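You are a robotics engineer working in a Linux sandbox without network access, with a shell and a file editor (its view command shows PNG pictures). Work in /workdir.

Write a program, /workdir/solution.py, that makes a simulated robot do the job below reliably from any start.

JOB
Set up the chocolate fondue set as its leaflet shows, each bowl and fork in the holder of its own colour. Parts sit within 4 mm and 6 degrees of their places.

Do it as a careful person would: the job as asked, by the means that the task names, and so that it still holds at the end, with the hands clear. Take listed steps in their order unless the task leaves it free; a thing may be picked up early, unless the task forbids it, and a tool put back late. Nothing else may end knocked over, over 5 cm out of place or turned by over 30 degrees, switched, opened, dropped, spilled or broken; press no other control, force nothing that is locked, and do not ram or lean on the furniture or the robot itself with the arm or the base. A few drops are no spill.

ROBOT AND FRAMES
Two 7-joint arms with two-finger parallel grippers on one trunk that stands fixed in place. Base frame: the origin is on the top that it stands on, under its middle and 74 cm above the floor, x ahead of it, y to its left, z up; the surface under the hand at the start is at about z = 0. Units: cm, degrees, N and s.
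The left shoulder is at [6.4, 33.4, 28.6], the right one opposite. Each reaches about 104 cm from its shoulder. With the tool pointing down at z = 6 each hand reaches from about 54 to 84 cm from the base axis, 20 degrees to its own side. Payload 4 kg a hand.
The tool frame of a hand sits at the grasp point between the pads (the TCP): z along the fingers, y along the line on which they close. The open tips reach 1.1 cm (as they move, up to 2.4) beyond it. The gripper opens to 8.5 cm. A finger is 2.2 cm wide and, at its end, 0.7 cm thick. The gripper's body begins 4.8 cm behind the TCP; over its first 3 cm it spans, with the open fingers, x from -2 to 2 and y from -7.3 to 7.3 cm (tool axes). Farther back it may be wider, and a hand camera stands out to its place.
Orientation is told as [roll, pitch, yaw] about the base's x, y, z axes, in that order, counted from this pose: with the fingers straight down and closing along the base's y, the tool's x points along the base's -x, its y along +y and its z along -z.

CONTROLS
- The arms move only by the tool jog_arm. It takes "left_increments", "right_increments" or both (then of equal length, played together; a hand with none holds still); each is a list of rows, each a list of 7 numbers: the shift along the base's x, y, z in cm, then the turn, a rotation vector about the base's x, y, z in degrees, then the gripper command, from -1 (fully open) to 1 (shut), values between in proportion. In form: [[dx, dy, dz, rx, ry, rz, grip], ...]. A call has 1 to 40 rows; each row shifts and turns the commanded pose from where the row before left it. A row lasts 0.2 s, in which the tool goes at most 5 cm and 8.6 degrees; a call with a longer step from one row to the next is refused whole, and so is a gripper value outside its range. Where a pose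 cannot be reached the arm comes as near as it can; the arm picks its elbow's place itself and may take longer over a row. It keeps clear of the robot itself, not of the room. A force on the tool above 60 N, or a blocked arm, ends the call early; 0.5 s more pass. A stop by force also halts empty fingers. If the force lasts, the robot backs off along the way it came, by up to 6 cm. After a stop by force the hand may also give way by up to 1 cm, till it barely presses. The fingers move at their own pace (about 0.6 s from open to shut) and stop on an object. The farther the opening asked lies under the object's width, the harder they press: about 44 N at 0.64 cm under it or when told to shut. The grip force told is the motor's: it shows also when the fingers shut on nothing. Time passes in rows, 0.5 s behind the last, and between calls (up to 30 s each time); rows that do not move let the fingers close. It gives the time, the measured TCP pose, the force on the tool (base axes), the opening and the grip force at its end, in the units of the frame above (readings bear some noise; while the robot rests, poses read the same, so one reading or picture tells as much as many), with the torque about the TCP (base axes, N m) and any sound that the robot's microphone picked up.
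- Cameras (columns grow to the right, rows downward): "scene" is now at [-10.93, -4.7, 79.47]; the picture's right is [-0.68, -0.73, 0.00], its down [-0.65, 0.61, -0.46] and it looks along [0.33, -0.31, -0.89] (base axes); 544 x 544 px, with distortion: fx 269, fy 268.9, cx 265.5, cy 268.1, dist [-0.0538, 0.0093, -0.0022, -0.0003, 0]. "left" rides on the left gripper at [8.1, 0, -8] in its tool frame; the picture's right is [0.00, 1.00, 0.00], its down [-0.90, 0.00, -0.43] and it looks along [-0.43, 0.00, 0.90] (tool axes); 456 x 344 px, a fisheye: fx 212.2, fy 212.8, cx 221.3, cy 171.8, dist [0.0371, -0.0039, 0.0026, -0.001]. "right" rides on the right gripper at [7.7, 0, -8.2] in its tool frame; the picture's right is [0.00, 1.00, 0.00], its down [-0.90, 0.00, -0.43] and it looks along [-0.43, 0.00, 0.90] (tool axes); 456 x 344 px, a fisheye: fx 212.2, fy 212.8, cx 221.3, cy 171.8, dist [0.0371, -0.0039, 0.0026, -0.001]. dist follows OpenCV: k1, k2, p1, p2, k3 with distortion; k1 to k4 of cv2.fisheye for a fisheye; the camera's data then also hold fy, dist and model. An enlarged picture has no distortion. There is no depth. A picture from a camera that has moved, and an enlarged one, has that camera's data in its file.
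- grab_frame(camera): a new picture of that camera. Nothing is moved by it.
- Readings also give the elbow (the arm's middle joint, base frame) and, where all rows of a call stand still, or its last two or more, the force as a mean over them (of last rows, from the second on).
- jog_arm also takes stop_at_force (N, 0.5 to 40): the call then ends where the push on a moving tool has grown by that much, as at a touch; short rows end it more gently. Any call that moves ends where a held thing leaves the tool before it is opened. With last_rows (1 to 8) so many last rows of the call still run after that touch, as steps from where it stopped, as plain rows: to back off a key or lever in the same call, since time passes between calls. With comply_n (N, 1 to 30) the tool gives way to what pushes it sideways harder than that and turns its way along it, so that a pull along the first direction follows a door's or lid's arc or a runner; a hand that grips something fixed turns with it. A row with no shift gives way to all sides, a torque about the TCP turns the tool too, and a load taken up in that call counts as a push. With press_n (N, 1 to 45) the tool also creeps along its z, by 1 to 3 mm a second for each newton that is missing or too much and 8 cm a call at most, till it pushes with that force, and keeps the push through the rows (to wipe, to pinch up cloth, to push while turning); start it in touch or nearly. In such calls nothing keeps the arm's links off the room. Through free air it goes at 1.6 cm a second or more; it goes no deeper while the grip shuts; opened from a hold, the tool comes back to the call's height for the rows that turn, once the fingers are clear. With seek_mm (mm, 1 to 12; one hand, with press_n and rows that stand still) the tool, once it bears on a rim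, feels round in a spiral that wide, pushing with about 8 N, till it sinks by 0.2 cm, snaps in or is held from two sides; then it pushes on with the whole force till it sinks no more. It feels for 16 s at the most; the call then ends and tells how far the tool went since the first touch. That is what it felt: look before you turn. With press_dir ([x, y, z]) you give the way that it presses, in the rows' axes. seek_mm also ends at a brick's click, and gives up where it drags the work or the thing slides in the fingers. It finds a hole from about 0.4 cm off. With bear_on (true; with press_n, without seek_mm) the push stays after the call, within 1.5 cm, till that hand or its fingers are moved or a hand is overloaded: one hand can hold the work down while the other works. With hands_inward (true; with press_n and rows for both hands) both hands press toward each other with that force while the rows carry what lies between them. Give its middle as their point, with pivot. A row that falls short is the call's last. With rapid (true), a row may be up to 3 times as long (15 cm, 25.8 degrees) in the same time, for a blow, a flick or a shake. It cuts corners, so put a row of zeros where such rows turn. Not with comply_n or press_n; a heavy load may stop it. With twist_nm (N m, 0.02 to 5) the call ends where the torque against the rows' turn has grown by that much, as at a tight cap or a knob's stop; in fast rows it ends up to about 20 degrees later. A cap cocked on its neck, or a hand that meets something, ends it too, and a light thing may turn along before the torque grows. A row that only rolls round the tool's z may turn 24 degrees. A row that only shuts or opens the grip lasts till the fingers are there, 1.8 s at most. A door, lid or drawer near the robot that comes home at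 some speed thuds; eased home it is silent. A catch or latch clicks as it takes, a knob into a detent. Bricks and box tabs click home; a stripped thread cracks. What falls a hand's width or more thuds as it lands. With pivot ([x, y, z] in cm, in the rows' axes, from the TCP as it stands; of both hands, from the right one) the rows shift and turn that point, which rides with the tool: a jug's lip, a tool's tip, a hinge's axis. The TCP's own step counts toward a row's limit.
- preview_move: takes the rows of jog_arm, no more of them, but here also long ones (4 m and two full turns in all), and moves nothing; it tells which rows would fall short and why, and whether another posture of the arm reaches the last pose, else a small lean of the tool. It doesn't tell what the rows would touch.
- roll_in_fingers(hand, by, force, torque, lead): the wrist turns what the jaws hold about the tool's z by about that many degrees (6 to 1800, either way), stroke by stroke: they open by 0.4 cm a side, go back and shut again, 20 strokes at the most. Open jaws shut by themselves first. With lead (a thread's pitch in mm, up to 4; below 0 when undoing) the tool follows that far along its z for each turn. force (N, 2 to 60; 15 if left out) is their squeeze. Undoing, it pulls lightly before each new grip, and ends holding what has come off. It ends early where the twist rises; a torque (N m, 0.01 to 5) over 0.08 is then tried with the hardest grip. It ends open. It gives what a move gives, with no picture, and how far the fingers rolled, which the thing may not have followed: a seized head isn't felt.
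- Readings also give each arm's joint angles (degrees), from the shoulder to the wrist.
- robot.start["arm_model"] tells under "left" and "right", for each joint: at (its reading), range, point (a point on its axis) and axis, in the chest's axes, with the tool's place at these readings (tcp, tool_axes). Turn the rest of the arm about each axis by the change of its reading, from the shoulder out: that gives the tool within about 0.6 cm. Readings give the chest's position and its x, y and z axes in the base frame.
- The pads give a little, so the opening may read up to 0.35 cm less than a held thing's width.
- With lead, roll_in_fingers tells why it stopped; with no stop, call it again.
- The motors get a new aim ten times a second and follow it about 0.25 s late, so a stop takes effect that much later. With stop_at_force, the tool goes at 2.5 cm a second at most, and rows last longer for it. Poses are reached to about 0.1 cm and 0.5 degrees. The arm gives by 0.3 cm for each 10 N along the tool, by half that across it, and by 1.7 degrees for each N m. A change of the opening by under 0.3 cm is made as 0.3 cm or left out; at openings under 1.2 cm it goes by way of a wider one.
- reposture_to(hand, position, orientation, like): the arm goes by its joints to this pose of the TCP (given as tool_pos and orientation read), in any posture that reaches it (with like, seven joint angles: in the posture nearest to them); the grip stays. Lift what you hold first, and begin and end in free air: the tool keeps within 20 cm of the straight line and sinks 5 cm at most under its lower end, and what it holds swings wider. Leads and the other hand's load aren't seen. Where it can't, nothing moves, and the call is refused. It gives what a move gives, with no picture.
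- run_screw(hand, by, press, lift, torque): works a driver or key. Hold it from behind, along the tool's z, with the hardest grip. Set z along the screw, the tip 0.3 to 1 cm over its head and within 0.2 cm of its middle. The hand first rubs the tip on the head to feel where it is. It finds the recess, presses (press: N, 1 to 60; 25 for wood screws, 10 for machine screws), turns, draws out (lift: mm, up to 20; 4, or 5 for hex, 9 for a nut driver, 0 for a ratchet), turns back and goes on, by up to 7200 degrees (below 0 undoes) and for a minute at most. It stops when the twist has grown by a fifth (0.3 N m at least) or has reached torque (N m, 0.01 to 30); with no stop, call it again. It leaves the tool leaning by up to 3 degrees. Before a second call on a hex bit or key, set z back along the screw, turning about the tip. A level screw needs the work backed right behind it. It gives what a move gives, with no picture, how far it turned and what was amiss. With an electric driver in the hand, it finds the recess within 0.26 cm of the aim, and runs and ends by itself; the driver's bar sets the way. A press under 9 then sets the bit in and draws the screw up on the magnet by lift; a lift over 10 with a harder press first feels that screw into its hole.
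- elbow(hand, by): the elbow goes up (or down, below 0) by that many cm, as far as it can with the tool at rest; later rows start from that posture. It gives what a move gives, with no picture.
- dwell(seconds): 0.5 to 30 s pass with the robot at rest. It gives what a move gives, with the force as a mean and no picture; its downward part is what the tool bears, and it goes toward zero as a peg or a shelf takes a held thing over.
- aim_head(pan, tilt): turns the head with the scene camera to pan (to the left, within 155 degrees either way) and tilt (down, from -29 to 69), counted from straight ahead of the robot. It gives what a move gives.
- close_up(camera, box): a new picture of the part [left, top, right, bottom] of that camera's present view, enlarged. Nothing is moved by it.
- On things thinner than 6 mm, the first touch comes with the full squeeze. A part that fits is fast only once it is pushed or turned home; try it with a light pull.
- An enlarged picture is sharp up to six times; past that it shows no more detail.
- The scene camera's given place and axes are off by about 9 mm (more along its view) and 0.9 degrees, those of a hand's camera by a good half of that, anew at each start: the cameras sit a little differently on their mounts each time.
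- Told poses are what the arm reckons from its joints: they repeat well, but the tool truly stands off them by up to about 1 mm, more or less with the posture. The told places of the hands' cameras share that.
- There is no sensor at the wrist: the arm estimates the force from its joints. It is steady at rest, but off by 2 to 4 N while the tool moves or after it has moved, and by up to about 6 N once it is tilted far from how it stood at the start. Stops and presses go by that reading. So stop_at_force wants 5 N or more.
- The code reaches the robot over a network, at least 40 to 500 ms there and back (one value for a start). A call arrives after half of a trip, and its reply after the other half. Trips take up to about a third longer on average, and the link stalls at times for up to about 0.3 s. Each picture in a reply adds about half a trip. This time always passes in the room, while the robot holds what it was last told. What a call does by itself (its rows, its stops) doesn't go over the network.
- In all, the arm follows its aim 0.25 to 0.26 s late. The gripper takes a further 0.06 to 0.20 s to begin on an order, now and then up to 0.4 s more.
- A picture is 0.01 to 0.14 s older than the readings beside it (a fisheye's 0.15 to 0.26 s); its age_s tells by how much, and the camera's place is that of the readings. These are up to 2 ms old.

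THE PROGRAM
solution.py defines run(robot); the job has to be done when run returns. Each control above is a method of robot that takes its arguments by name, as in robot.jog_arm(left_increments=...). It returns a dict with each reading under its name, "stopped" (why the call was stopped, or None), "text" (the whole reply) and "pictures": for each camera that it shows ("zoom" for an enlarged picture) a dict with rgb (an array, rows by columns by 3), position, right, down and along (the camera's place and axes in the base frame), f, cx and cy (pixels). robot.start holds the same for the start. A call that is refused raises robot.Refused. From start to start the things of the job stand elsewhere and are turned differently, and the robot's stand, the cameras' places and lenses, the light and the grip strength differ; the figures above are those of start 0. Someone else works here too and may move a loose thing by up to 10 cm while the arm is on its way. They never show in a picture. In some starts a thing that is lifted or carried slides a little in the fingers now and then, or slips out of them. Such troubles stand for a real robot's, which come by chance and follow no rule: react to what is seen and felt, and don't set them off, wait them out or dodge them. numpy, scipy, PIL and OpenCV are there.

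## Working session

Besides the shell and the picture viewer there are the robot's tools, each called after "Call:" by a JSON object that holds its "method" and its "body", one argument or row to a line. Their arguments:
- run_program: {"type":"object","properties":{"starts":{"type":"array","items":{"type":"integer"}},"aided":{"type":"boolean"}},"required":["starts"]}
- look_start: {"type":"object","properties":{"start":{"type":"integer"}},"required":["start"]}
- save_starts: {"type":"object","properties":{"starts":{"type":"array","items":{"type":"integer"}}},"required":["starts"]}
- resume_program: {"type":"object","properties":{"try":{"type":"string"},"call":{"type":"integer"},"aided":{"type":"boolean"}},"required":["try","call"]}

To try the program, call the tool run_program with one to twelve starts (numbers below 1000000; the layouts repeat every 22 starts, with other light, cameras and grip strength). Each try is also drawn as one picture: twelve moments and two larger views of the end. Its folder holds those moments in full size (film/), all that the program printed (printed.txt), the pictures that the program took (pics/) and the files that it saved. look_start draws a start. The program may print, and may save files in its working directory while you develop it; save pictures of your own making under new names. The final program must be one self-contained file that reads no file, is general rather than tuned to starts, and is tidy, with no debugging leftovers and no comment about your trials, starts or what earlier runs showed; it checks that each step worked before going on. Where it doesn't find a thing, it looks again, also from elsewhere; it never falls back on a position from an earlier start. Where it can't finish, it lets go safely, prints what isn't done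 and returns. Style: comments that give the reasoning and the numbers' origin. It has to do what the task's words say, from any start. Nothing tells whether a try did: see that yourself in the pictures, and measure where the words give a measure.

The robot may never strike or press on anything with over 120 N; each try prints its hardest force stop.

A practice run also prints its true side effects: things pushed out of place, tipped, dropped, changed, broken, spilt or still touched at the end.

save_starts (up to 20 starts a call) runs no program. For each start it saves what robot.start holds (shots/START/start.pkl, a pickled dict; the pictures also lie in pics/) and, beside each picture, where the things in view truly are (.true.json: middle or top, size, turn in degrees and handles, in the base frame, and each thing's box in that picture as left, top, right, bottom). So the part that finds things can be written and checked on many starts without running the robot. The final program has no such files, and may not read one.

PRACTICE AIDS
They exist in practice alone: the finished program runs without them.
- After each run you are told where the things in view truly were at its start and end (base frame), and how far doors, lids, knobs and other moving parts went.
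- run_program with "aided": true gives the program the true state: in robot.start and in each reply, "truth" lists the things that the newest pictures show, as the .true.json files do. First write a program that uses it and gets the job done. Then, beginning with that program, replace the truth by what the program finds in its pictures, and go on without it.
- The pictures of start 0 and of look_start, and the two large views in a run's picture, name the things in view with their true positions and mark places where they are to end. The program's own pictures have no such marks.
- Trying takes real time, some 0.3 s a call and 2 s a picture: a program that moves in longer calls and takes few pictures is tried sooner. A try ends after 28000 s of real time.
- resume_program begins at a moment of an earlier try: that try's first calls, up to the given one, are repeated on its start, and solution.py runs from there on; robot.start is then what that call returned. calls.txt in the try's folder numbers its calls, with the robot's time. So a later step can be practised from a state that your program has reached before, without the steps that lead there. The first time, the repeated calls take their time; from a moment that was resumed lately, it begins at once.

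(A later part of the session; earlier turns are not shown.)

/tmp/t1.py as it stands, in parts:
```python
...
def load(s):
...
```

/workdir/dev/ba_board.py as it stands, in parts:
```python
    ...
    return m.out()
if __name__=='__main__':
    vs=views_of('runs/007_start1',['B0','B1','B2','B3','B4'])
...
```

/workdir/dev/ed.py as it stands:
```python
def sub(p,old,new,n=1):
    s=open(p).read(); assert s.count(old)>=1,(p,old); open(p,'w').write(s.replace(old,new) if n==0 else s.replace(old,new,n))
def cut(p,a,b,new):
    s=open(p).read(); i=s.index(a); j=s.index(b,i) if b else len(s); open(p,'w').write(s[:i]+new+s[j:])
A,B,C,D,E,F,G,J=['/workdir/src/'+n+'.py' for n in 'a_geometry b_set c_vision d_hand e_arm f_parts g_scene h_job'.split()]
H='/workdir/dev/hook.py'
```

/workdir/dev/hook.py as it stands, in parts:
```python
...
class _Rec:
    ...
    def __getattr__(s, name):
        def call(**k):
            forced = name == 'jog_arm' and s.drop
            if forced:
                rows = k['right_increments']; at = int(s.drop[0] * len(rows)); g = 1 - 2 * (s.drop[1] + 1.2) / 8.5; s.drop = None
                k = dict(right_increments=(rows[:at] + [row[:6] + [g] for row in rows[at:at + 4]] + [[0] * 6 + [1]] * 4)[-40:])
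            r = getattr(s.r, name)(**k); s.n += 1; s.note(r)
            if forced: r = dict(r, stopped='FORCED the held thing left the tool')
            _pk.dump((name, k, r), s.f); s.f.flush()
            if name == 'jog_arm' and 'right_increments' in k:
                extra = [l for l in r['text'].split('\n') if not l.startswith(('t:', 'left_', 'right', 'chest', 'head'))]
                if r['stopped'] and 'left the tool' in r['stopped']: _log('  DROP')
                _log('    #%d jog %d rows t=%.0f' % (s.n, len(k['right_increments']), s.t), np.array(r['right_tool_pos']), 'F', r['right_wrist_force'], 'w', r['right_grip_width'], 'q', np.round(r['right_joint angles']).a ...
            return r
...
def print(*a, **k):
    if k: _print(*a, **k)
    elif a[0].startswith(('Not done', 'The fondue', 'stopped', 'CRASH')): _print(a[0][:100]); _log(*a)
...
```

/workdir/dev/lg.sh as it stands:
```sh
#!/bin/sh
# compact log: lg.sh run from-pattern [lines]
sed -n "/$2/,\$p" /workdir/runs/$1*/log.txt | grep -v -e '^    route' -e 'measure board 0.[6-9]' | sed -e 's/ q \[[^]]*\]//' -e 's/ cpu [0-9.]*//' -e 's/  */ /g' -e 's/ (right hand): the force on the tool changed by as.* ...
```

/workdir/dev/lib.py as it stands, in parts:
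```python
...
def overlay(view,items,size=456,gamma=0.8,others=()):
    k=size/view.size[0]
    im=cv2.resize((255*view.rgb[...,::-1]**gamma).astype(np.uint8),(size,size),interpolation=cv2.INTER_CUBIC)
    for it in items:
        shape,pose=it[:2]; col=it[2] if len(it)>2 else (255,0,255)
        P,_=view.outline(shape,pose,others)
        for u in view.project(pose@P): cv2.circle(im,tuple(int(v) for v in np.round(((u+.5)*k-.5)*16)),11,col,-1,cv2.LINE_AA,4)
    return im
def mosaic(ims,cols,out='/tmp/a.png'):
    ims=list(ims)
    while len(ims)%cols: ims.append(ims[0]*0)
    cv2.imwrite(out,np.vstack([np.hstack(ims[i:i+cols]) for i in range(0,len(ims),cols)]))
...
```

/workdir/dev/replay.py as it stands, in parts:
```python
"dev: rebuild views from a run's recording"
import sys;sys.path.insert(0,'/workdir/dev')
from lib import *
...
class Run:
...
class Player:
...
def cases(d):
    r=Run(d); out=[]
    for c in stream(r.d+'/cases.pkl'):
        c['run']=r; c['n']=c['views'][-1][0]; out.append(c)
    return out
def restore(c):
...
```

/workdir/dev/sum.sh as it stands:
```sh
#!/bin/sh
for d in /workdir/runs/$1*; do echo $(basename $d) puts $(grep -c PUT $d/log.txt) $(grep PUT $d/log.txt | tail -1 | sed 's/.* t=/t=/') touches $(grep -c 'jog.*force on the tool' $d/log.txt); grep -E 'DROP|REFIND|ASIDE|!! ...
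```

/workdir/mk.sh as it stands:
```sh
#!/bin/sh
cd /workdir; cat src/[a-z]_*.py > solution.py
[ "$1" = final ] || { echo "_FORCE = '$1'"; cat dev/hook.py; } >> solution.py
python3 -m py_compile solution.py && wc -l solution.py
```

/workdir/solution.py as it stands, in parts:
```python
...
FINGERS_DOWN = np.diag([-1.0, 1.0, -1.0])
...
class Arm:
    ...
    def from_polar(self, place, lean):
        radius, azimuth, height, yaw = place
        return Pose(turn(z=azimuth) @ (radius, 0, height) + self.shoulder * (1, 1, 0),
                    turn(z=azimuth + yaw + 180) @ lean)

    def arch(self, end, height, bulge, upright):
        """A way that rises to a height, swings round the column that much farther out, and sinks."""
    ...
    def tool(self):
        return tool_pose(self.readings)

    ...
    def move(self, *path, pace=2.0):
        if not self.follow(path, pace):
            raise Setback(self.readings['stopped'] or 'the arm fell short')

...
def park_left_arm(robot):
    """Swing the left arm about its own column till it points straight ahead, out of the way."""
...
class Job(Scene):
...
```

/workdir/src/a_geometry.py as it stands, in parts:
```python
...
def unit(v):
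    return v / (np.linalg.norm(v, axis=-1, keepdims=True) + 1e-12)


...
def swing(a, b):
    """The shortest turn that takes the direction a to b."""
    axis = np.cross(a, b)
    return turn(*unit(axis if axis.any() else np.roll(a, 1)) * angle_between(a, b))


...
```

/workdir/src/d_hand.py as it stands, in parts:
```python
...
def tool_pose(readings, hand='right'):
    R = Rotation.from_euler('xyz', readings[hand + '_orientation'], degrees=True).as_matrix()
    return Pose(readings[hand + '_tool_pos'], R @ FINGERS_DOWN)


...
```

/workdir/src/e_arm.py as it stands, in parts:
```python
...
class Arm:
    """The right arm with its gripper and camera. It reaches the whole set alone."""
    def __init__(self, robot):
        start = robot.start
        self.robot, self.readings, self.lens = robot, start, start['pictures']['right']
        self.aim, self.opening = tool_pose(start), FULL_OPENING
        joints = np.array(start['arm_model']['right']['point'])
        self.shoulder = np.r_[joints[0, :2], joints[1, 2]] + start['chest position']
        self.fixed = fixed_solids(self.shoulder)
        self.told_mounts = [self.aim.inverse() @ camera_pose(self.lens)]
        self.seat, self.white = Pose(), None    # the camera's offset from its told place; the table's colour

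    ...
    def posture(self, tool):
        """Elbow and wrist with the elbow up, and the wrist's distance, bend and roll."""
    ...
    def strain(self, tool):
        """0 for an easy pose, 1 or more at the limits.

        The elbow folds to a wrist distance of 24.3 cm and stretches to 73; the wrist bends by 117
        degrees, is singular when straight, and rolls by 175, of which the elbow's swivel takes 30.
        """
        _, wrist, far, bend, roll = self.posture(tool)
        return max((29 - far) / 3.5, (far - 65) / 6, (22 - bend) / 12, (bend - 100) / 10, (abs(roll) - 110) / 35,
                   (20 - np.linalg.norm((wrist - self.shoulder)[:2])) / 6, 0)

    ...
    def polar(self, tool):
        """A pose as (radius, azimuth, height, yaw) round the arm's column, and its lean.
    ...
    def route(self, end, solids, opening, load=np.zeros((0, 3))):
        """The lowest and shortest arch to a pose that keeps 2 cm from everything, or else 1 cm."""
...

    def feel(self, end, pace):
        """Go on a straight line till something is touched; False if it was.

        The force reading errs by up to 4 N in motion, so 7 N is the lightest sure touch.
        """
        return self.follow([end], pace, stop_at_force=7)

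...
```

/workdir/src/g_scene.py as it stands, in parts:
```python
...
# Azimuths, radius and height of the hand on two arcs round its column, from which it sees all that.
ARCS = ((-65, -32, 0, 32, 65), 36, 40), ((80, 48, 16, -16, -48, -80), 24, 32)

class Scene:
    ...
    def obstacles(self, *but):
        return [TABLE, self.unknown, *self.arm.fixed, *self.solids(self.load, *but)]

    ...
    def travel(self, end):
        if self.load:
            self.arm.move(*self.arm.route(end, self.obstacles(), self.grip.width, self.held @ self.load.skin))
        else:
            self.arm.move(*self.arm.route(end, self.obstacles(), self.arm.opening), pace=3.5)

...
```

View /workdir/runs/015_start2/film.png

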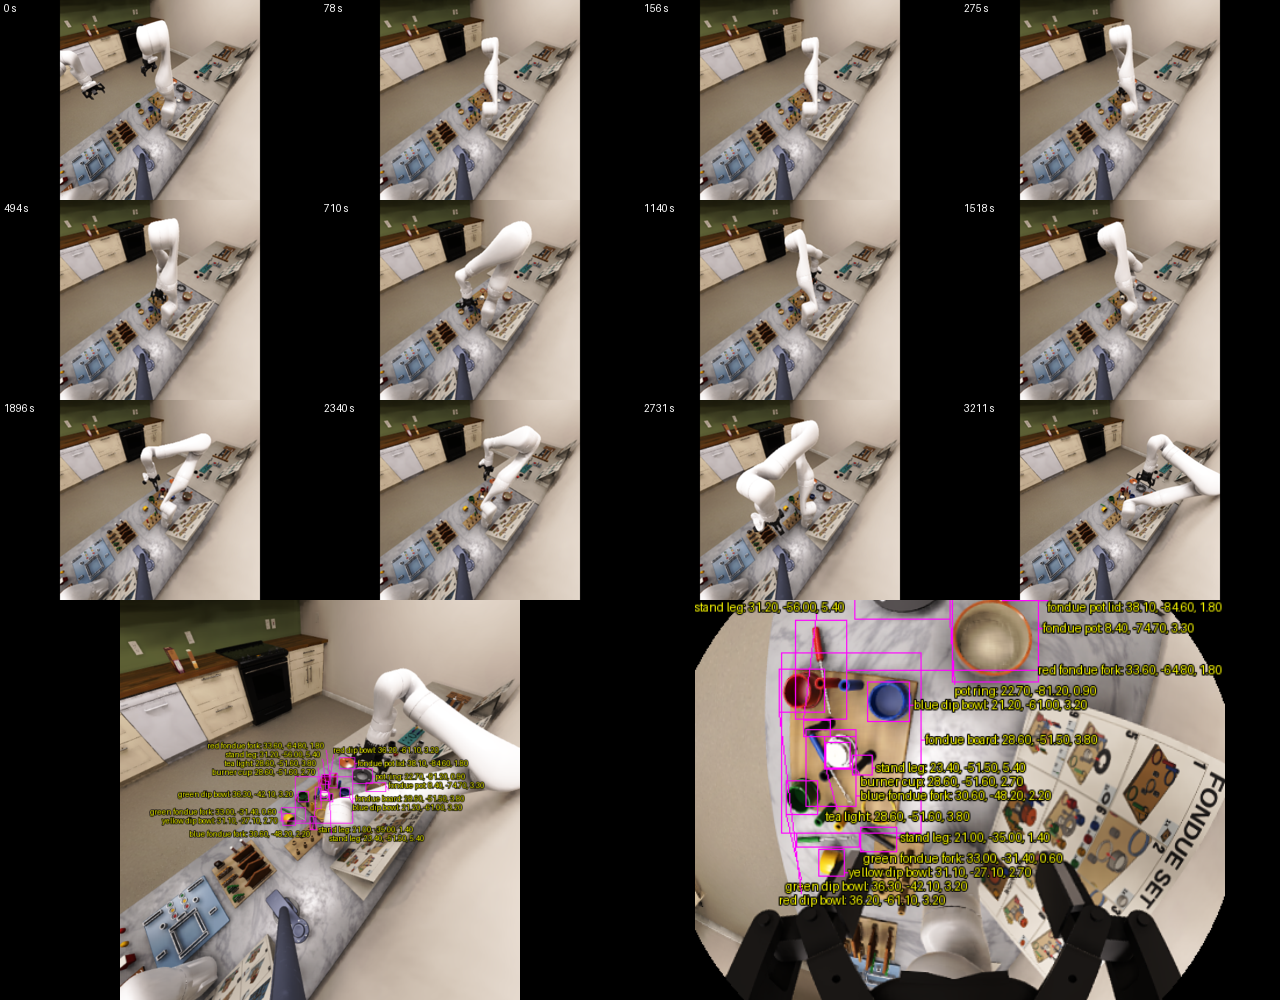

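```bash
cd /workdir; cat > /tmp/el.py <<'E'
import sys;sys.path.insert(0,'/workdir/dev')
from replay import *
def swivels(d):
    r=Run(d); p=Player.__new__(Player); p.start=r.calls[0][2]; a=Arm(p); out=[]
    for i,(n,k,x) in enumerate(r.calls):
        if n=='jog_arm' and 'right_elbow' in x:
            t=tool_pose(x); e,w,far,bend,roll=a.posture(t); u=unit(w-a.shoulder)
            f=lambda q:unit((q-a.shoulder)-u*((q-a.shoulder)@u)); m=np.array(x['right_elbow'])
            s=np.degrees(np.arctan2(np.cross(f(e),f(m))@u,f(e)@f(m)))
            out.append((i,s,m,a.polar(t)[0],x['right_joint angles'],far,bend))
    return out,a
if __name__=='__main__':
    for d in ('014_start0','014_start2','014_start4','015_start7','015_start2'):
        o,a=swivels(d); s=np.array([x[1] for x in o]); print(d,'swivel pct',np.percentile(s,[0,5,50,95,100]))
    print(a.shoulder, a.robot.start['arm_model']['right']['range'])
    for x in o:
        if 560<x[0]<830 and x[0]%1==0 and abs(x[1])>0: print(x[0],'%4.0f'%x[1],x[2].round(),x[3].round(),np.round(x[4]).astype(int),'far %.0f bend %.0f'%x[5:]) if o.index(x)%3==0 else 0
E
python3 /tmp/el.py
```

```text
014_start0 swivel pct [-16.53 -15.21  -2.64   8.23  23.49]
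014_start2 swivel pct [-16.24 -15.63  -3.01   4.29   6.03]
014_start4 swivel pct [-24.05 -12.72   2.62  10.39  19.4 ]
015_start7 swivel pct [-47.76 -16.59   2.26  19.77  47.37]
015_start2 swivel pct [-56.01 -24.86  22.84  80.49  90.92]
[  5.99 -33.01  28.58] [[-175.0, 175.0], [-126.0, 126.0], [-175.0, 175.0], [2.0, 145.0], [-175.0, 175.0], [-117.0, 117.0], [-175.0, 175.0]]
568   -8 [ 30. -21.  61.] [28. 21.  3. -8.] [ 28  39  14 119 -14  44  10] far 39 bend 43
573  -11 [ 23. -32.  67.] [ 18. -30.  10.  30.] [  5  23  30 136  -4  43  29] far 30 bend 44
576   -4 [ 11. -33.  70.] [ 18. -30.  20.  30.] [ 10   7  32 127   5  66  20] far 35 bend 67
583   24 [ -6. -42.  68.] [ 19. -24.  24.  64.] [ 33 -21  40 131  15  66  39] far 33 bend 63
592   -9 [ 17. -29.  69.] [ 20. -20.  14.  50.] [ 24  15  33 134   6  49  35] far 31 bend 51
595   13 [ -5. -34.  69.] [ 18. -34.  25. -63.] [  1 -16  26 131   8  64 -77] far 33 bend 63
604  -24 [ 23. -35.  67.] [ 20. -40.  15. -50.] [ -3  22  70 133 -30  63   4] far 32 bend 53
613  -10 [ 17. -28.  69.] [ 20. -21.  14.  51.] [ 28  16  39 133   4  50  38] far 31 bend 51
622    0 [  5. -40.  70.] [24. 80. 32.  1.] [ 78  -9  -2 112   0  77   1] far 42 bend 77
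631   18 [ -2. -40.  69.] [ 24. -16.  32.   0.] [ 37 -15  41 113  10  78 -15] far 42 bend 77
640   27 [ -8. -51.  64.] [ 43. -95.  17. -61.] [ 48 -34 129 102  31  59 -87] far 47 bend 53
645   50 [-17. -51.  59.] [ 44. -97.  20.  56.] [ 36 -45 101 101  48  74  13] far 48 bend 57
650   39 [-12. -51.  62.] [ 46. -97.  24.  -0.] [ 42 -37 113  90  35  77 -30] far 53 bend 68
659   53 [-18. -52.  57.] [ 44. -98.  17.  61.] [ 36 -49 102 103  51  72  15] far 47 bend 52
664   50 [-17. -51.  59.] [ 44. -97.  20.  63.] [ 35 -44 102 101  46  73  21] far 48 bend 57
669   36 [-10. -50.  63.] [ 46. -97.  24.  -0.] [ 43 -36 116  90  33  75 -28] far 53 bend 68
678   49 [-18. -52.  58.] [ 43. -98.  16.  61.] [ 37 -47 105 103  49  70  18] far 47 bend 53
687   53 [-18. -57.  54.] [ 44. -97.  11.  87.] [ 43 -54 107 105  60  72  34] far 46 bend 46
694   53 [-18. -60.  50.] [ 44. -97.   4.  87.] [ 46 -60 114 108  68  66  28] far 45 bend 36
697   31 [ 25. -47.  64.] [25.  9.  8. -9.] [140 -35 120 135  44  42 -55] far 30 bend 31
700   31 [ 22. -47.  65.] [25.  9. 11. -9.] [135 -31 113 133  38  46 -50] far 32 bend 37
703   28 [ 14. -46.  68.] [25.  9. 20. -9.] [117 -22  93 125  23  61 -37] far 36 bend 57
708   36 [ 35. -45.  57.] [35. 12.  3. -4.] [154 -48 129 120  54  45 -53] far 38 bend 30
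713   33 [ 22. -53.  62.] [ 32. -12.   8.  -2.] [126 -39 124 124  44  47 -45] far 36 bend 36
716   30 [ 15. -50.  66.] [ 32. -12.  20.  -2.] [112 -28 107 115  28  64 -32] far 41 bend 58
723   49 [ 15. -56.  62.] [33. -8. 24. 66.] [108 -37  83 113  38  76  22] far 43 bend 62
732   43 [ 26. -54.  59.] [34. -4. 10. 50.] [132 -44 111 122  53  59  -5] far 38 bend 38
739   42 [ 31. -53.  55.] [34. -4.  3. 50.] [138 -51 122 125  65  51 -14] far 36 bend 26
745   30 [ 22. -54.  61.] [ 32. -17.   6.  -3.] [124 -40 130 126  46  42 -47] far 36 bend 32
748   31 [ 18. -53.  64.] [ 32. -17.  12.  -3.] [118 -34 120 123  37  51 -40] far 37 bend 42
756   32 [ 20. -49.  65.] [10.  1. 16. -1.] [127 -32 112 137  20  67 -34] far 30 bend 62
761   34 [ 13. -56.  63.] [ 28. -38.  25.   3.] [102 -35 118  97  20  96 -25] far 50 bend 92
764   34 [ 13. -56.  63.] [ 28. -38.  25.   3.] [102 -35 118  97  20  96 -25] far 50 bend 92
771   54 [ 10. -59.  61.] [ 28. -24.  24.  87.] [ 97 -40  74 121  43  85  23] far 38 bend 61
780   19 [ 10. -47.  68.] [ 33. -33.  16. -62.] [100 -22 126 122  24  47 -85] far 37 bend 44
789   50 [  5. -61.  60.] [ 33. -37.  16.  62.] [ 85 -43  94 123  49  64   8] far 37 bend 44
798   45 [ 12. -53.  65.] [24. 16. 32. -0.] [104 -30  54 114  24  85 -40] far 42 bend 76
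807   81 [-20. -52.  56.] [ 24. -79.  32.   0.] [ 35 -50  48 114  36 102 -70] far 42 bend 76
810   81 [-20. -52.  56.] [ 24. -79.  32.   0.] [ 35 -50  48 114  36 102 -69] far 42 bend 77
817   45 [ 12. -53.  65.] [24. 16. 32. -0.] [104 -30  55 114  24  85 -40] far 42 bend 77
826   78 [-19. -52.  57.] [ 24. -75.  32.  -3.] [ 37 -48  50 113  36 101 -70] far 42 bend 77
829   78 [-19. -52.  57.] [ 24. -75.  32.  -3.] [ 37 -48  50 113  36 101 -70] far 42 bend 77
```

```bash
cd /workdir; ./mk.sh final; cat >> solution.py <<'E'

def run(robot):
    import time
    park_left_arm(robot); j=Job(robot); a=j.arm; L=open('log.txt','w')
    def sw():
        e,w=a.posture(a.tool)[:2]; u=unit(w-a.shoulder)
        f=lambda q:unit((q-a.shoulder)-u*((q-a.shoulder)@u)); m=np.array(a.readings['right_elbow'])
        return np.degrees(np.arctan2(np.cross(f(e),f(m))@u,f(e)@f(m))), e[2]-m[2]
    def log(tag): print(tag,'t %.1f'%a.readings['t'],'sw %.0f below %.1f'%sw(),np.round(a.readings['right_elbow']),np.round(a.readings['right_joint angles']).astype(int),np.round(a.tool.p-a.aim.p,2),a.readings['stopped'],file=L,flush=True)
    def go(r,az,z,yaw,fix=None):
        a.move(*a.arch(a.from_polar((r,az,z,yaw),FINGERS_DOWN),z,0,0),pace=3.5); log('go %s'%((r,az,z,yaw),))
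        if fix:
            a.readings=robot.elbow(hand='right',by=fix if fix>0 else float(sw()[1])+0.01); log('   elbow'); 
            print('      ',[l for l in a.readings['text'].split('\n') if not l.startswith(('t:','left_','right','chest','head'))],file=L)
    try:
        go(36,-20,38,0); go(24,-20,32,0); go(24,30,32,0,20); go(24,75,32,0,20); go(24,30,32,0,20); go(24,-15,32,0,-1); go(24,-60,32,0,20)
        go(40,-60,26,0,20); go(42,-80,24,0,20); go(42,-80,24,50,20); go(42,-80,24,-50,20); go(42,-80,24,0,20)
        go(30,-30,24,0,20); go(16,0,26,0,20); go(16,0,26,70,20); go(16,50,26,70,20); go(16,50,26,0,20); go(16,0,26,0,20); go(16,-50,26,0,20); go(36,-50,26,0,20)
    except Exception as e: print(repr(e),file=L)
E
```

```text
1450 solution.py
```

Call:
{"method": "run_program", "body": {
  "starts": [2]
}}

```text
start 2: the program ran to its end; ended at 78 s after 39 calls; force stops 0; side effects: none; picture: runs/016_start2/film.png
truly, at the start (base frame, cm): fondue board middle [28.6, -51.5, 3.8], turned 90.0 degrees; burner cup middle [33.6, -73.0, 1.1], turned 91.0 degrees; tea light middle [12.9, -62.8, 0.8], turned -6.0 degrees; stand leg middle [19.6, -31.0, 4.6], turned 90.0 degrees; stand leg middle [19.6, -26.0, 4.6], turned 90.0 degrees; stand leg middle [19.6, -21.0, 4.6], turned 90.0 degrees; pot ring middle [22.7, -81.2, 0.9], turned 90.0 degrees; fondue pot middle [8.4, -74.7, 3.3], turned -2.0 degrees; fondue pot lid middle [38.1, -84.6, 1.8], turned 56.0 degrees; green dip bowl middle [40.4, -25.9, 1.6], turned 114.0 degrees; green fondue fork middle [14.9, -28.3, 8.5], turned 90.0 degrees; yellow dip bowl middle [31.6, -23.2, 1.6], turned -61.0 degrees; yellow fondue fork middle [14.9, -23.7, 8.5], turned 90.0 degrees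; red dip bowl middle [7.8, -43.1, 1.6], turned -146.0 degrees; red fondue fork middle [14.9, -19.1, 8.5], turned 90.0 degrees; blue dip bowl middle [27.1, -32.7, 1.6], turned -129.0 degrees
truly, at the end (base frame, cm): fondue board middle [28.6, -51.5, 3.8], turned 90.0 degrees; burner cup middle [33.6, -73.0, 1.1], turned 91.0 degrees; tea light middle [12.9, -62.8, 0.8], turned -6.0 degrees; stand leg middle [19.6, -31.0, 4.6], turned 90.0 degrees; stand leg middle [19.6, -26.0, 4.6], turned 90.0 degrees; stand leg middle [19.6, -21.0, 4.6], turned 90.0 degrees; pot ring middle [22.7, -81.2, 0.9], turned 90.0 degrees; fondue pot middle [8.4, -74.7, 3.3], turned -2.0 degrees; fondue pot lid middle [38.1, -84.6, 1.8], turned 56.0 degrees; green dip bowl middle [40.4, -25.9, 1.6], turned 114.0 degrees; green fondue fork middle [14.9, -28.3, 8.5], turned 90.0 degrees; yellow dip bowl middle [31.6, -23.2, 1.6], turned -61.0 degrees; yellow fondue fork middle [14.9, -23.7, 8.5], turned 90.0 degrees; red dip bowl middle [7.8, -43.1, 1.6], turned -146.0 degrees; red fondue fork middle [14.9, -19.1, 8.5], turned 90.0 degrees; blue dip bowl middle [27.1, -32.7, 1.6], turned -129.0 degrees
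```

```bash
cd /workdir; cat runs/016*/log.txt | cut -c1-200 | grep -v '^ *\[\]'
```

```text
go (36, -20, 38, 0) t 8.9 sw -4 below 0.0 [ 11. -33.  70.] [ 8  6 32 87 -3 88  4] [ 0.    0.05 -0.03] None
go (24, -20, 32, 0) t 10.9 sw 10 below 0.2 [ -2. -35.  70.] [ 14 -11  27 113   5  77  -8] [-0.09  0.05 -0.02] None
go (24, 30, 32, 0) t 13.5 sw 2 below 0.1 [  1. -37.  70.] [ 34  -9   3 112   0  77  -1] [-0.07  0.09  0.02] None
   elbow t 14.4 sw 2 below 0.1 [  1. -37.  70.] [ 34  -9   3 112   0  77  -1] [-0.06  0.05  0.02] None
go (24, 75, 32, 0) t 16.9 sw -4 below 0.1 [  2. -39.  70.] [ 52  -9 -19 112  -3  77   5] [-0.04  0.1  -0.03] None
   elbow t 17.8 sw -4 below 0.1 [  2. -39.  70.] [ 52  -9 -19 112  -3  77   5] [-0.04  0.08 -0.02] None
go (24, 30, 32, 0) t 20.4 sw 2 below 0.1 [  1. -37.  70.] [ 35  -9   5 112   1  77  -1] [-0.03  0.02 -0.03] None
   elbow t 21.3 sw 2 below 0.1 [  1. -37.  70.] [ 35  -9   4 112   1  77  -1] [-0.01  0.08 -0.04] None
go (24, -15, 32, 0) t 23.8 sw 8 below 0.2 [ -1. -35.  70.] [ 15 -11  25 113   4  77  -7] [-0.    0.04 -0.03] None
   elbow t 24.7 sw 8 below 0.2 [ -1. -35.  70.] [ 15 -11  24 113   4  77  -7] [-0.    0.07 -0.03] None
go (24, -60, 32, 0) t 27.3 sw 19 below 0.9 [ -5. -33.  69.] [ -3 -16  44 113  11  78 -17] [-0.03  0.07  0.02] None
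   elbow t 28.6 sw 13 below 0.5 [ -3. -31.  70.] [-18 -13  34 113   7  77 -11] [0.01 0.07 0.  ] None
go (40, -60, 26, 0) t 30.8 sw -14 below 0.7 [ 17. -40.  68.] [-28  18  43  99 -13  69  14] [-0.03  0.07 -0.07] None
   elbow t 32.4 sw -5 below 0.1 [ 13. -41.  69.] [-46  15  19  98  -6  67   6] [-0.03  0.07 -0.06] None
go (42, -80, 24, 0) t 34.4 sw -10 below 0.3 [ 13. -46.  68.] [-60  20  27  97 -10  66  10] [-0.06  0.08  0.  ] None
   elbow t 35.3 sw -9 below 0.4 [ 13. -46.  68.] [-60  20  27  97 -10  65  10] [-0.04  0.09 -0.01] None
go (42, -80, 24, 50) t 37.9 sw -5 below 0.1 [ 11. -46.  68.] [-67  19  17  97  -6  65  56] [-0.03  0.09 -0.05] None
   elbow t 38.7 sw -5 below 0.1 [ 11. -46.  68.] [-67  19  17  97  -6  65  56] [-0.02  0.1  -0.07] None
go (42, -80, 24, -50) t 42.7 sw -14 below 0.7 [ 15. -45.  68.] [-52  21  39  98 -14  66 -35] [-0.02  0.13 -0.02] None
   elbow t 44.2 sw -7 below 0.2 [ 11. -46.  68.] [-65  19  21  97  -8  65 -42] [-0.04  0.1   0.  ] None
go (42, -80, 24, 0) t 46.8 sw -3 below 0.0 [ 10. -46.  68.] [-73  19  10  97  -4  65   4] [-0.04  0.11  0.01] None
   elbow t 47.6 sw -3 below 0.0 [ 10. -46.  68.] [-73  19  10  97  -4  65   4] [-0.03  0.11  0.01] None
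go (30, -30, 24, 0) t 50.8 sw 2 below -0.0 [  8. -35.  71.] [-40   4 -11 116   1  60  -1] [-0.04  0.16 -0.06] None
   elbow t 51.7 sw 2 below -0.0 [  8. -35.  71.] [-40   4 -11 116   1  60  -1] [-0.04  0.11 -0.04] None
go (16, 0, 26, 0) t 54.1 sw -13 below 0.4 [ -7. -26.  68.] [-32 -20 -20 130  -7  69  15] [-0.05  0.15 -0.03] None
   elbow t 54.9 sw -13 below 0.5 [ -7. -26.  68.] [-32 -20 -20 130  -7  69  15] [-0.02  0.12 -0.02] None
go (16, 0, 26, 70) t 58.1 sw -4 below 0.0 [ -7. -31.  68.] [-12 -18  -7 130  -3  68  76] [-0.03  0.06  0.01] None
   elbow t 59.0 sw -4 below 0.0 [ -7. -31.  68.] [-12 -18  -7 130  -3  68  76] [-0.03  0.06  0.01] None
go (16, 50, 26, 70) t 61.5 sw -18 below 0.7 [ -9. -36.  68.] [  9 -21 -26 129 -10  70  90] [-0.03  0.07 -0.01] None
   elbow t 62.9 sw -10 below 0.3 [ -6. -39.  68.] [ 24 -19 -17 130  -6  69  82] [-0.03  0.05 -0.04] None
go (16, 50, 26, 0) t 66.1 sw -21 below 1.0 [-10. -35.  68.] [  3 -22 -29 129 -11  71  24] [-0.05  0.04 -0.02] None
   elbow t 67.3 sw -15 below 0.6 [ -8. -37.  68.] [ 14 -20 -23 129  -8  70  18] [-0.06  0.04 -0.02] None
go (16, 0, 26, 0) t 69.9 sw -2 below 0.1 [ -7. -32.  68.] [ -7 -18  -4 130  -2  68   4] [ 0.02  0.07 -0.05] None
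   elbow t 70.8 sw -2 below 0.1 [ -7. -32.  68.] [ -7 -18  -4 130  -2  68   4] [ 0.02  0.09 -0.05] None
go (16, -50, 26, 0) t 73.4 sw 11 below 0.3 [ -7. -27.  68.] [-27 -20  16 131   5  69 -10] [-0.1   0.11 -0.01] None
   elbow t 74.2 sw 11 below 0.3 [ -7. -27.  68.] [-27 -20  15 131   5  69 -10] [-0.08  0.12 -0.01] None
go (36, -50, 26, 0) t 76.6 sw -4 below 0.0 [ 12. -37.  70.] [-30  10  25 105  -5  66   6] [-0.09  0.09 -0.02] None
   elbow t 77.5 sw -4 below 0.0 [ 12. -37.  70.] [-29  10  25 105  -5  66   6] [-0.09  0.13  0.01] None
```

```bash
cd /workdir; python3 - <<'E'
import sys;sys.path.insert(0,'dev')
from ed import *
sub(E,"""        degrees, is singular when straight, and rolls by 175, of which the elbow's swivel takes 30.
        \"\"\"
        _, wrist, far, bend, roll = self.posture(tool)""","""        degrees, is singular when straight, and rolls by 175, of which the elbow's swivel takes 30.
        The elbow would meet the wall behind the table at x = -17, and it may swivel 6 cm that way.
        \"\"\"
        elbow, wrist, far, bend, roll = self.posture(tool)""")
sub(E,"(20 - np.linalg.norm((wrist - self.shoulder)[:2])) / 6, 0)","(20 - np.linalg.norm((wrist - self.shoulder)[:2])) / 6, (-5 - elbow[0]) / 4, 0)")
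sub(E,"    def feel(self, end, pace):",'''    def traverse(self, path, pace):
        """Follow a route in legs of 70 degrees, since the elbow sags sideways in a long swing."""
        swung = abs(self.polar(path[-1])[0][1] - self.polar(path[0])[0][1])
        for leg in np.array_split(path, 1 + swung // 70):
            self.move(*leg, pace=pace)
            for _ in range(5):    # 0.8 cm under its top, the elbow has swivelled by 15 to 20 degrees
                if self.posture(self.aim)[0][2] - self.readings['right_elbow'][2] > 0.8:
                    self.readings = self.robot.elbow(hand='right', by=20)

    def feel(self, end, pace):''')
sub(G,"self.arm.move(*self.arm.route(end, self.obstacles(), self.grip.width, self.held @ self.load.skin))","self.arm.traverse(self.arm.route(end, self.obstacles(), self.grip.width, self.held @ self.load.skin), 2.0)")
sub(G,"self.arm.move(*self.arm.route(end, self.obstacles(), self.arm.opening), pace=3.5)","self.arm.traverse(self.arm.route(end, self.obstacles(), self.arm.opening), 3.5)")
sub(G,"((80, 48, 16, -16, -48, -80), 24, 32)","((50, 17, -17, -50, -80), 42, 30)")
E
for s in 2 7; do awk '/^==/{n=$2" "$3} /FORCED/ && /jog/{print n, $0}' runs/015_start$s/log.txt | sed -e 's/ F .*//' -e 's/  */ /g' | tr '\n' ';'; echo; done
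cat > /tmp/ff.py <<'E'
import sys;sys.path.insert(0,'/workdir/dev')
from replay import *
ims=[]
for a in sys.argv[1:]:
    d,n=a.split(':'); C=[c for c in cases(d) if c['kind']=='find_fallen' and c['n']<=int(n)]; c=C[-1]
    j,t,V=restore(c); print(a,c['name'],len(V),c['args'])
    ims+=[overlay(v,[],400) for v in V[:3]]
mosaic(ims,3)
E
python3 /tmp/ff.py 015_start2:1308 015_start2:1007 015_start2:791
```

```text
burner cup #35 jog 10 rows t=86 [ 33.7 -70.44 13.5 ];tea light #83 jog 21 rows t=199 [ 23.77 -57.06 9.45];leg 1 #131 jog 15 rows t=297 [ 29.75 -40.85 17.71];leg 2 #258 jog 9 rows t=658 [ 21.82 -27.5 18. ];leg 3 #306 jog 9 rows t=764 [ 27.45 -25.68 12.28];blue bowl #477 jog 25 rows t=1211 [ 26.46 -54.13 15.98];red bowl #525 jog 9 rows t=1307 [ 8.31 -44.13 13.99];yellow bowl #573 jog 22 rows t=1405 [ 21.77 -42.04 10.06];green bowl #713 jog 12 rows t=1786 [ 37.52 -39.63 8.31];blue fork #761 jog 16 rows t=1875 [ 28.34 -50.31 25.3 ];red fork #910 jog 18 rows t=2178 [ 33.01 -30.37 24.72];yellow fork #1074 jog 14 rows t=2511 [ 23.75 -29.49 24.85];green fork #1278 jog 15 rows t=3019 [ 28.71 -36.23 25.63];
burner cup #35 jog 10 rows t=85 [ 14.8 -53.1 8.08];tea light #83 jog 19 rows t=195 [ 25.2 -46.82 10.49];leg 1 #131 jog 8 rows t=296 [ 32.35 -22.14 11.9 ];leg 2 #410 jog 25 rows t=1035 [ 26.81 -46.73 13.89];leg 3 #458 jog 10 rows t=1135 [ 35.27 -21.29 12.27];blue bowl #562 jog 35 rows t=1414 [ 17.54 -56.1 15.48];red bowl #610 jog 10 rows t=1513 [ 35.99 -53.07 7.89];yellow bowl #658 jog 17 rows t=1606 [ 37.64 -27.08 14.7 ];green bowl #713 jog 12 rows t=1732 [ 32.85 -37.18 8.86];blue fork #898 jog 30 rows t=2175 [ 23.2 -57.9 25.68];red fork #1237 jog 12 rows t=3045 [ 35.27 -20.42 24.37];yellow fork #1285 jog 15 rows t=3158 [ 31.21 -25.52 24.83];green fork #1628 jog 9 rows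 t=4058 [ 27.07 -23.16 24.94];
015_start2:1308 green fork 3 [[array([ 8.42, 48.42]), array([-56.16, -16.16])]]
015_start2:1007 red fork 3 [[array([10.6, 50. ]), array([-82.63, -42.63])]]
015_start2:791 blue fork 3 [[array([ 8.05, 48.05]), array([-70.12, -30.12])]]
```

View /tmp/a.png

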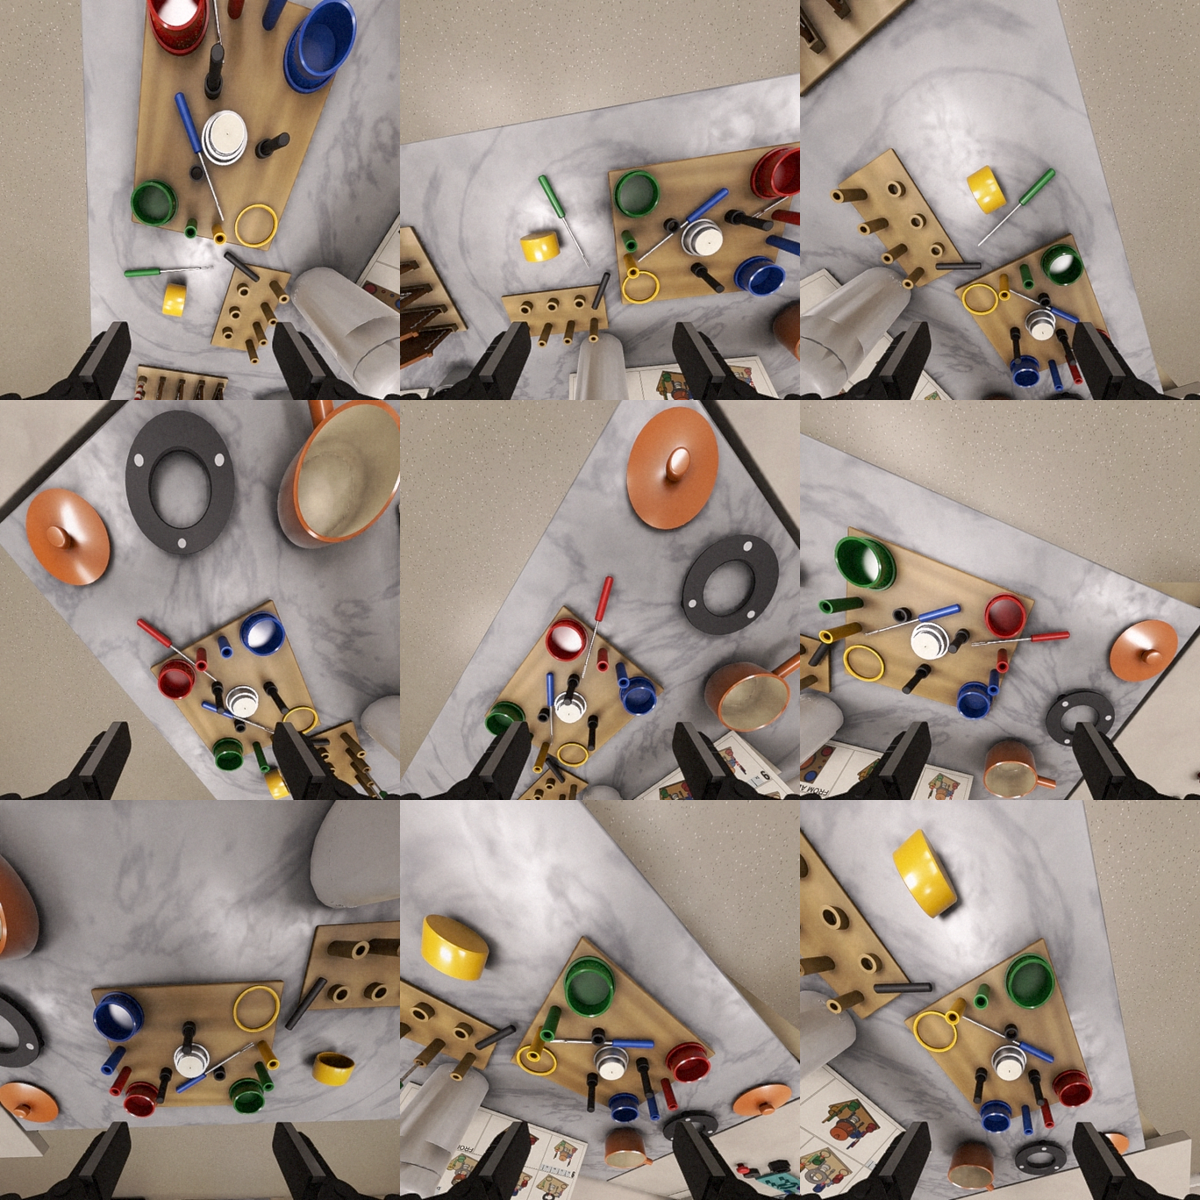

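```bash
cd /workdir; J=1 dev/lg.sh 015_start2 '== red fork #928' 48 | grep -v -e ' jog .*\] w [0-9.]* $' | cut -c1-190;  J=1 dev/lg.sh 015_start7 '== blue fork #1108' 30 | grep -v -e ' jog .*\] w [0-9.]* $' | cut -c1-190; ls runs/015_start2/dbg | grep redfork | tr '\n' ' '; ls runs/015_start7/dbg | grep bluefork | tr '\n' ' '
```

```text
== red fork #928 [28.99 -9.21 0.55] tilt 90.2 cost 13.0 polar [ 34.22 19.51 2.69 107.28] lean 15 slant 75 w 1.2
 #929 jog 10 rows t=2231 [ 38.3 -21.52 9.7 ] F [1.3, 1.3, -0.4] w 3.04 hardest press of base, trunk or arm so far: 95 N stops so far: 5
 measure red fork 0.69 [28.88 -9.28 0.61] tilt 90.4 vs truth [ 0.03 0.02 -0.05] tilt 90 foot -0.2 yaw -88
 #932 jog 1 rows t=2234 [ 38.24 -21.6 9.75] F [1.8, 0.5, 0.0] w 3.04 hardest press of base, trunk or arm so far: 95 N stops so far: 5
 #933 jog 15 rows t=2237 [ 38.21 -21.58 2.54] F [1.1, 0.4, 3.8] w 3.04 hardest press of base, trunk or arm so far: 95 N stops so far: 5
 measure red fork 0.69 [28.86 -9.27 0.66] tilt 90.4 vs truth [0.01 0.03 0.01] tilt 90 foot -0.2 yaw -88
 measure red fork 0.70 [28.87 -9.27 0.68] tilt 90.5 vs truth [0.02 0.03 0.01] tilt 90 foot -0.2 yaw -88
 #936 jog 1 rows t=2240 [ 38.23 -21.58 2.63] F [2.2, -0.2, 6.2] w 1.18 hardest press of base, trunk or arm so far: 95 N stops so far: 5
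 #937 jog 9 rows t=2242 [ 38.24 -21.59 10.46] F [1.9, 0.5, -2.4] w 1.18 hardest press of base, trunk or arm so far: 95 N stops so far: 5
 #938 jog 40 rows t=2251 [ 36.67 -43.68 18.94] F [2.3, 2.8, -1.0] w 1.18 hardest press of base, trunk or arm so far: 95 N stops so far: 5
 #939 jog 40 rows t=2260 [ 27.8 -62.29 26.61] F [2.0, 1.4, -1.0] w 1.18 hardest press of base, trunk or arm so far: 95 N stops so far: 5
 #940 jog 11 rows t=2262 [ 29.16 -63.96 26.52] F [2.5, 2.5, 0.4] w 1.18 hardest press of base, trunk or arm so far: 95 N stops so far: 5
 load 0.70 held [14.52 -0.12 5.71] [ 0.2 0.26 -0.33] slid [ 0.03 -0.12 -0.07] vs truth [-0.18 -0.26 -0.02] tilt 1 foot 11.1 yaw -94
 hover errors [0.14 9.59 0.29 0. ]
 #944 jog 3 rows t=2266 [ 29.14 -63.97 23.89] F [1.8, 0.4, 0.7] w 1.18 hardest press of base, trunk or arm so far: 95 N stops so far: 5
 #945 jog 29 rows t=2268 [ 29.13 -64.01 22.98] F [2.3, 0.8, 2.5] w 1.18 stopped in row 6 TOUCH
 #946 jog 4 rows t=2269 [ 29. -63.96 26.36] F [2.2, -0.3, -0.6] w 1.18 hardest press of base, trunk or arm so far: 95 N stops so far: 5
 #947 jog 1 rows t=2270 [ 29.02 -63.94 26.35] F [2.2, -0.3, -0.7] w 1.18 hardest press of base, trunk or arm so far: 95 N stops so far: 5
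 load 0.72 held [14.29 -0.09 6.59] [ 0.25 -2.34 -0.05] slid [-0.2 -0.09 0.82] vs truth [ 0.31 0.17 -0.06] tilt 1 foot 10.9 yaw -94
 #951 jog 40 rows t=2281 [ 30.58 -62.78 26.44] F [1.9, 0.9, -0.1] w 1.18 hardest press of base, trunk or arm so far: 95 N stops so far: 5
 #952 jog 40 rows t=2289 [ 32.37 -61.29 26.38] F [1.0, 1.6, 2.1] w 1.18 hardest press of base, trunk or arm so far: 95 N stops so far: 5
 #953 jog 4 rows t=2291 [ 32.36 -61.31 26.39] F [0.3, 2.1, 1.3] w 1.18 hardest press of base, trunk or arm so far: 95 N stops so far: 5
 load 0.69 held [14.26 -0.07 6.61] [ 0.24 -2.64 0.02] slid [-0.23 -0.07 0.84] vs truth [-0.29 -0.16 -0.08] tilt 2 foot 10.8 yaw -94
 hover errors [0.12 9.15 0.42 0. ]
 #957 jog 3 rows t=2294 [ 32.28 -61.25 24.1 ] F [1.3, 2.3, 2.5] w 1.18 hardest press of base, trunk or arm so far: 95 N stops so far: 5
 #958 jog 29 rows t=2296 [ 32.29 -61.25 23.15] F [1.7, 1.4, 3.6] w 1.18 stopped in row 7 TOUCH
 #959 jog 4 rows t=2297 [ 32.34 -61.26 26.65] F [1.2, 1.7, 0.9] w 1.18 hardest press of base, trunk or arm so far: 95 N stops so far: 5
 #960 jog 1 rows t=2298 [ 32.34 -61.27 26.69] F [1.2, 2.2, 0.8] w 1.18 hardest press of base, trunk or arm so far: 95 N stops so far: 5
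 load 0.68 held [14.24 -0.06 6.71] [ 0.26 -3.11 0.1 ] slid [-0.25 -0.06 0.93] vs truth [-0.34 -0.19 -0.07] tilt 1 foot 11.1 yaw -94
 hover errors [0.05 9.45 0.62 0. ]
 #964 jog 3 rows t=2301 [ 32.16 -61.4 24.17] F [1.3, 2.2, 2.7] w 1.18 hardest press of base, trunk or arm so far: 95 N stops so far: 5
 #965 jog 29 rows t=2303 [ 32.14 -61.38 23.13] F [1.6, 2.3, 3.9] w 1.18 stopped in row 7 TOUCH
 #966 jog 4 rows t=2305 [ 32.1 -61.51 26.71] F [2.9, 2.2, 1.2] w 1.18 hardest press of base, trunk or arm so far: 95 N stops so far: 5
 #967 jog 1 rows t=2305 [ 32.25 -61.34 26.75] F [0.1, 1.9, 1.7] w 1.18 hardest press of base, trunk or arm so far: 95 N stops so far: 5
 load 0.68 held [14.21 -0.06 6.8 ] [ 0.27 -3.48 0.1 ] slid [-0.28 -0.06 1.02] vs truth [-0.33 -0.26 -0.06] tilt 2 foot 11.2 yaw -94
 hover errors [0.15 9.46 0.51 0. ]
 #971 jog 3 rows t=2309 [ 32.45 -61.22 24.24] F [1.8, 2.0, 2.8] w 1.18 hardest press of base, trunk or arm so far: 95 N stops so far: 5
 #972 jog 29 rows t=2315 [ 32.53 -61.19 17.15] F [0.7, 2.5, 5.9] w 1.18 hardest press of base, trunk or arm so far: 95 N stops so far: 5
 #973 jog 1 rows t=2317 [ 32.53 -61.2 17.14] F [0.6, 2.0, 2.1] w 2.17 hardest press of base, trunk or arm so far: 95 N stops so far: 5
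 #974 jog 6 rows t=2318 [ 32.46 -61.24 23.96] F [1.3, 2.8, 0.5] w 2.17 hardest press of base, trunk or arm so far: 95 N stops so far: 5
 measure red fork 0.03 [ 30.6 -62.63 1.63] tilt 0.0 vs truth [-3. 2.17 7.58] tilt 99 foot -0.2 yaw 88
 !! Setback in put : it does not sit right
 #978 jog 1 rows t=2322 [ 32.46 -61.23 23.94] F [1.4, 2.9, 0.4] w 3.15 hardest press of base, trunk or arm so far: 95 N stops so far: 5
 #979 jog 1 rows t=2322 [ 32.45 -61.23 24.08] F [2.8, 2.5, 1.2] w 3.15 hardest press of base, trunk or arm so far: 95 N stops so far: 5
 #980 jog 1 rows t=2324 [ 32.46 -61.23 24.09] F [2.7, 2.5, 1.2] w 8.51 hardest press of base, trunk or arm so far: 95 N stops so far: 5
 #981 jog 30 rows t=2330 [ 29.49 -64.5 24.3 ] F [2.3, 2.1, 0.1] w 8.51 hardest press of base, trunk or arm so far: 95 N stops so far: 5
 #984 jog 13 rows t=2335 [ 31.97 -64.32 24.31] F [1.6, 0.9, -0.2] w 8.51 hardest press of base, trunk or arm so far: 95 N stops so far: 5
 #987 jog 13 rows t=2340 [ 32.64 -61.91 24.37] F [1.8, 0.9, 0.6] w 8.51 hardest press of base, trunk or arm so far: 95 N stops so far: 5
== blue fork #1108 [ 29.16 -54.86 2.99] tilt 99.3 cost 15.3 polar [ 32.5 -70.75 2.75 106.09] lean 15 slant 84 w 1.2
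 measure blue fork 0.63 [ 29.17 -54.82 2.89] tilt 98.9 
 #1113 jog 15 rows t=2736 [ 16.87 -63.57 2.56] F [2.3, 1.5, 2.8] w 3.07 stopped in row 15 TOUCH
 measure blue fork 0.62 [ 29.18 -54.74 2.82] tilt 98.5 
 measure blue fork 0.57 [ 29.2 -54.79 2.66] tilt 98.0 
 load 0.76 held [14.63 0.1 4.16] [-0.05 -1.37 0.38] slid [-0.06 0.1 0.39] 
 hover errors [0.1 9.59 1.22 0. ]
 #1125 jog 29 rows t=2760 [ 21.35 -58.8 22.6 ] F [3.1, 5.2, 0.3] w 1.15 stopped in row 6 TOUCH
 load 0.75 held [14.58 0.13 4.34] [-0.06 -1.98 0.52] slid [-0.11 0.13 0.57] 
 hover errors [0.1 9.46 0.53 0. ]
 #1132 jog 29 rows t=2773 [ 21.37 -58.77 16.58] F [0.3, 4.1, 2.1] w 1.22 stopped in row 29 TOUCH
 measure blue fork 0.76 [ 22.4 -58.21 1.46] tilt 1.5 
 SEAT blue fork False [ 0.7 -0. 1.62 0. ]
 !! Setback in put : it does not sit right
1001_redfork_m.png 1007_redfork_m.png 903_redfork_m.png 907_redfork_m.png 928_redfork_m.png 931_redfork_m.png 935_redfork_m.png 943_redfork_h.png 950_redfork_h.png 956_redfork_h.png 963_redfork_h.png 970_redfork_h.png 977_redfork_m.png 995_redfork_m.png 1024_bluefork_m.png 1030_bluefork_m.png 1036_bluefork_m.png 1057_bluefork_m.png 1063_bluefork_m.png 1069_bluefork_m.png 1096_bluefork_m.png 1102_bluefork_m.png 1108_bluefork_m.png 1111_bluefork_m.png 1116_bluefork_m.png 1123_bluefork_h.png 1130_bluefork_h.png 1137_bluefork_m.png 1155_bluefork_m.png 1161_bluefork_m.png 1167_bluefork_m.png 1191_bluefork_m.png 1197_bluefork_m.png 1218_bluefork_m.png 1224_bluefork_m.png 891_bluefork_m.png 895_bluefork_m.png 916_bluefork_m.png 922_bluefork_m.png 928_bluefork_m.png 952_bluefork_m.png 958_bluefork_m.png 964_bluefork_m.png 985_bluefork_m.png 991_bluefork_m.png 997_bluefork_m.png 
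```

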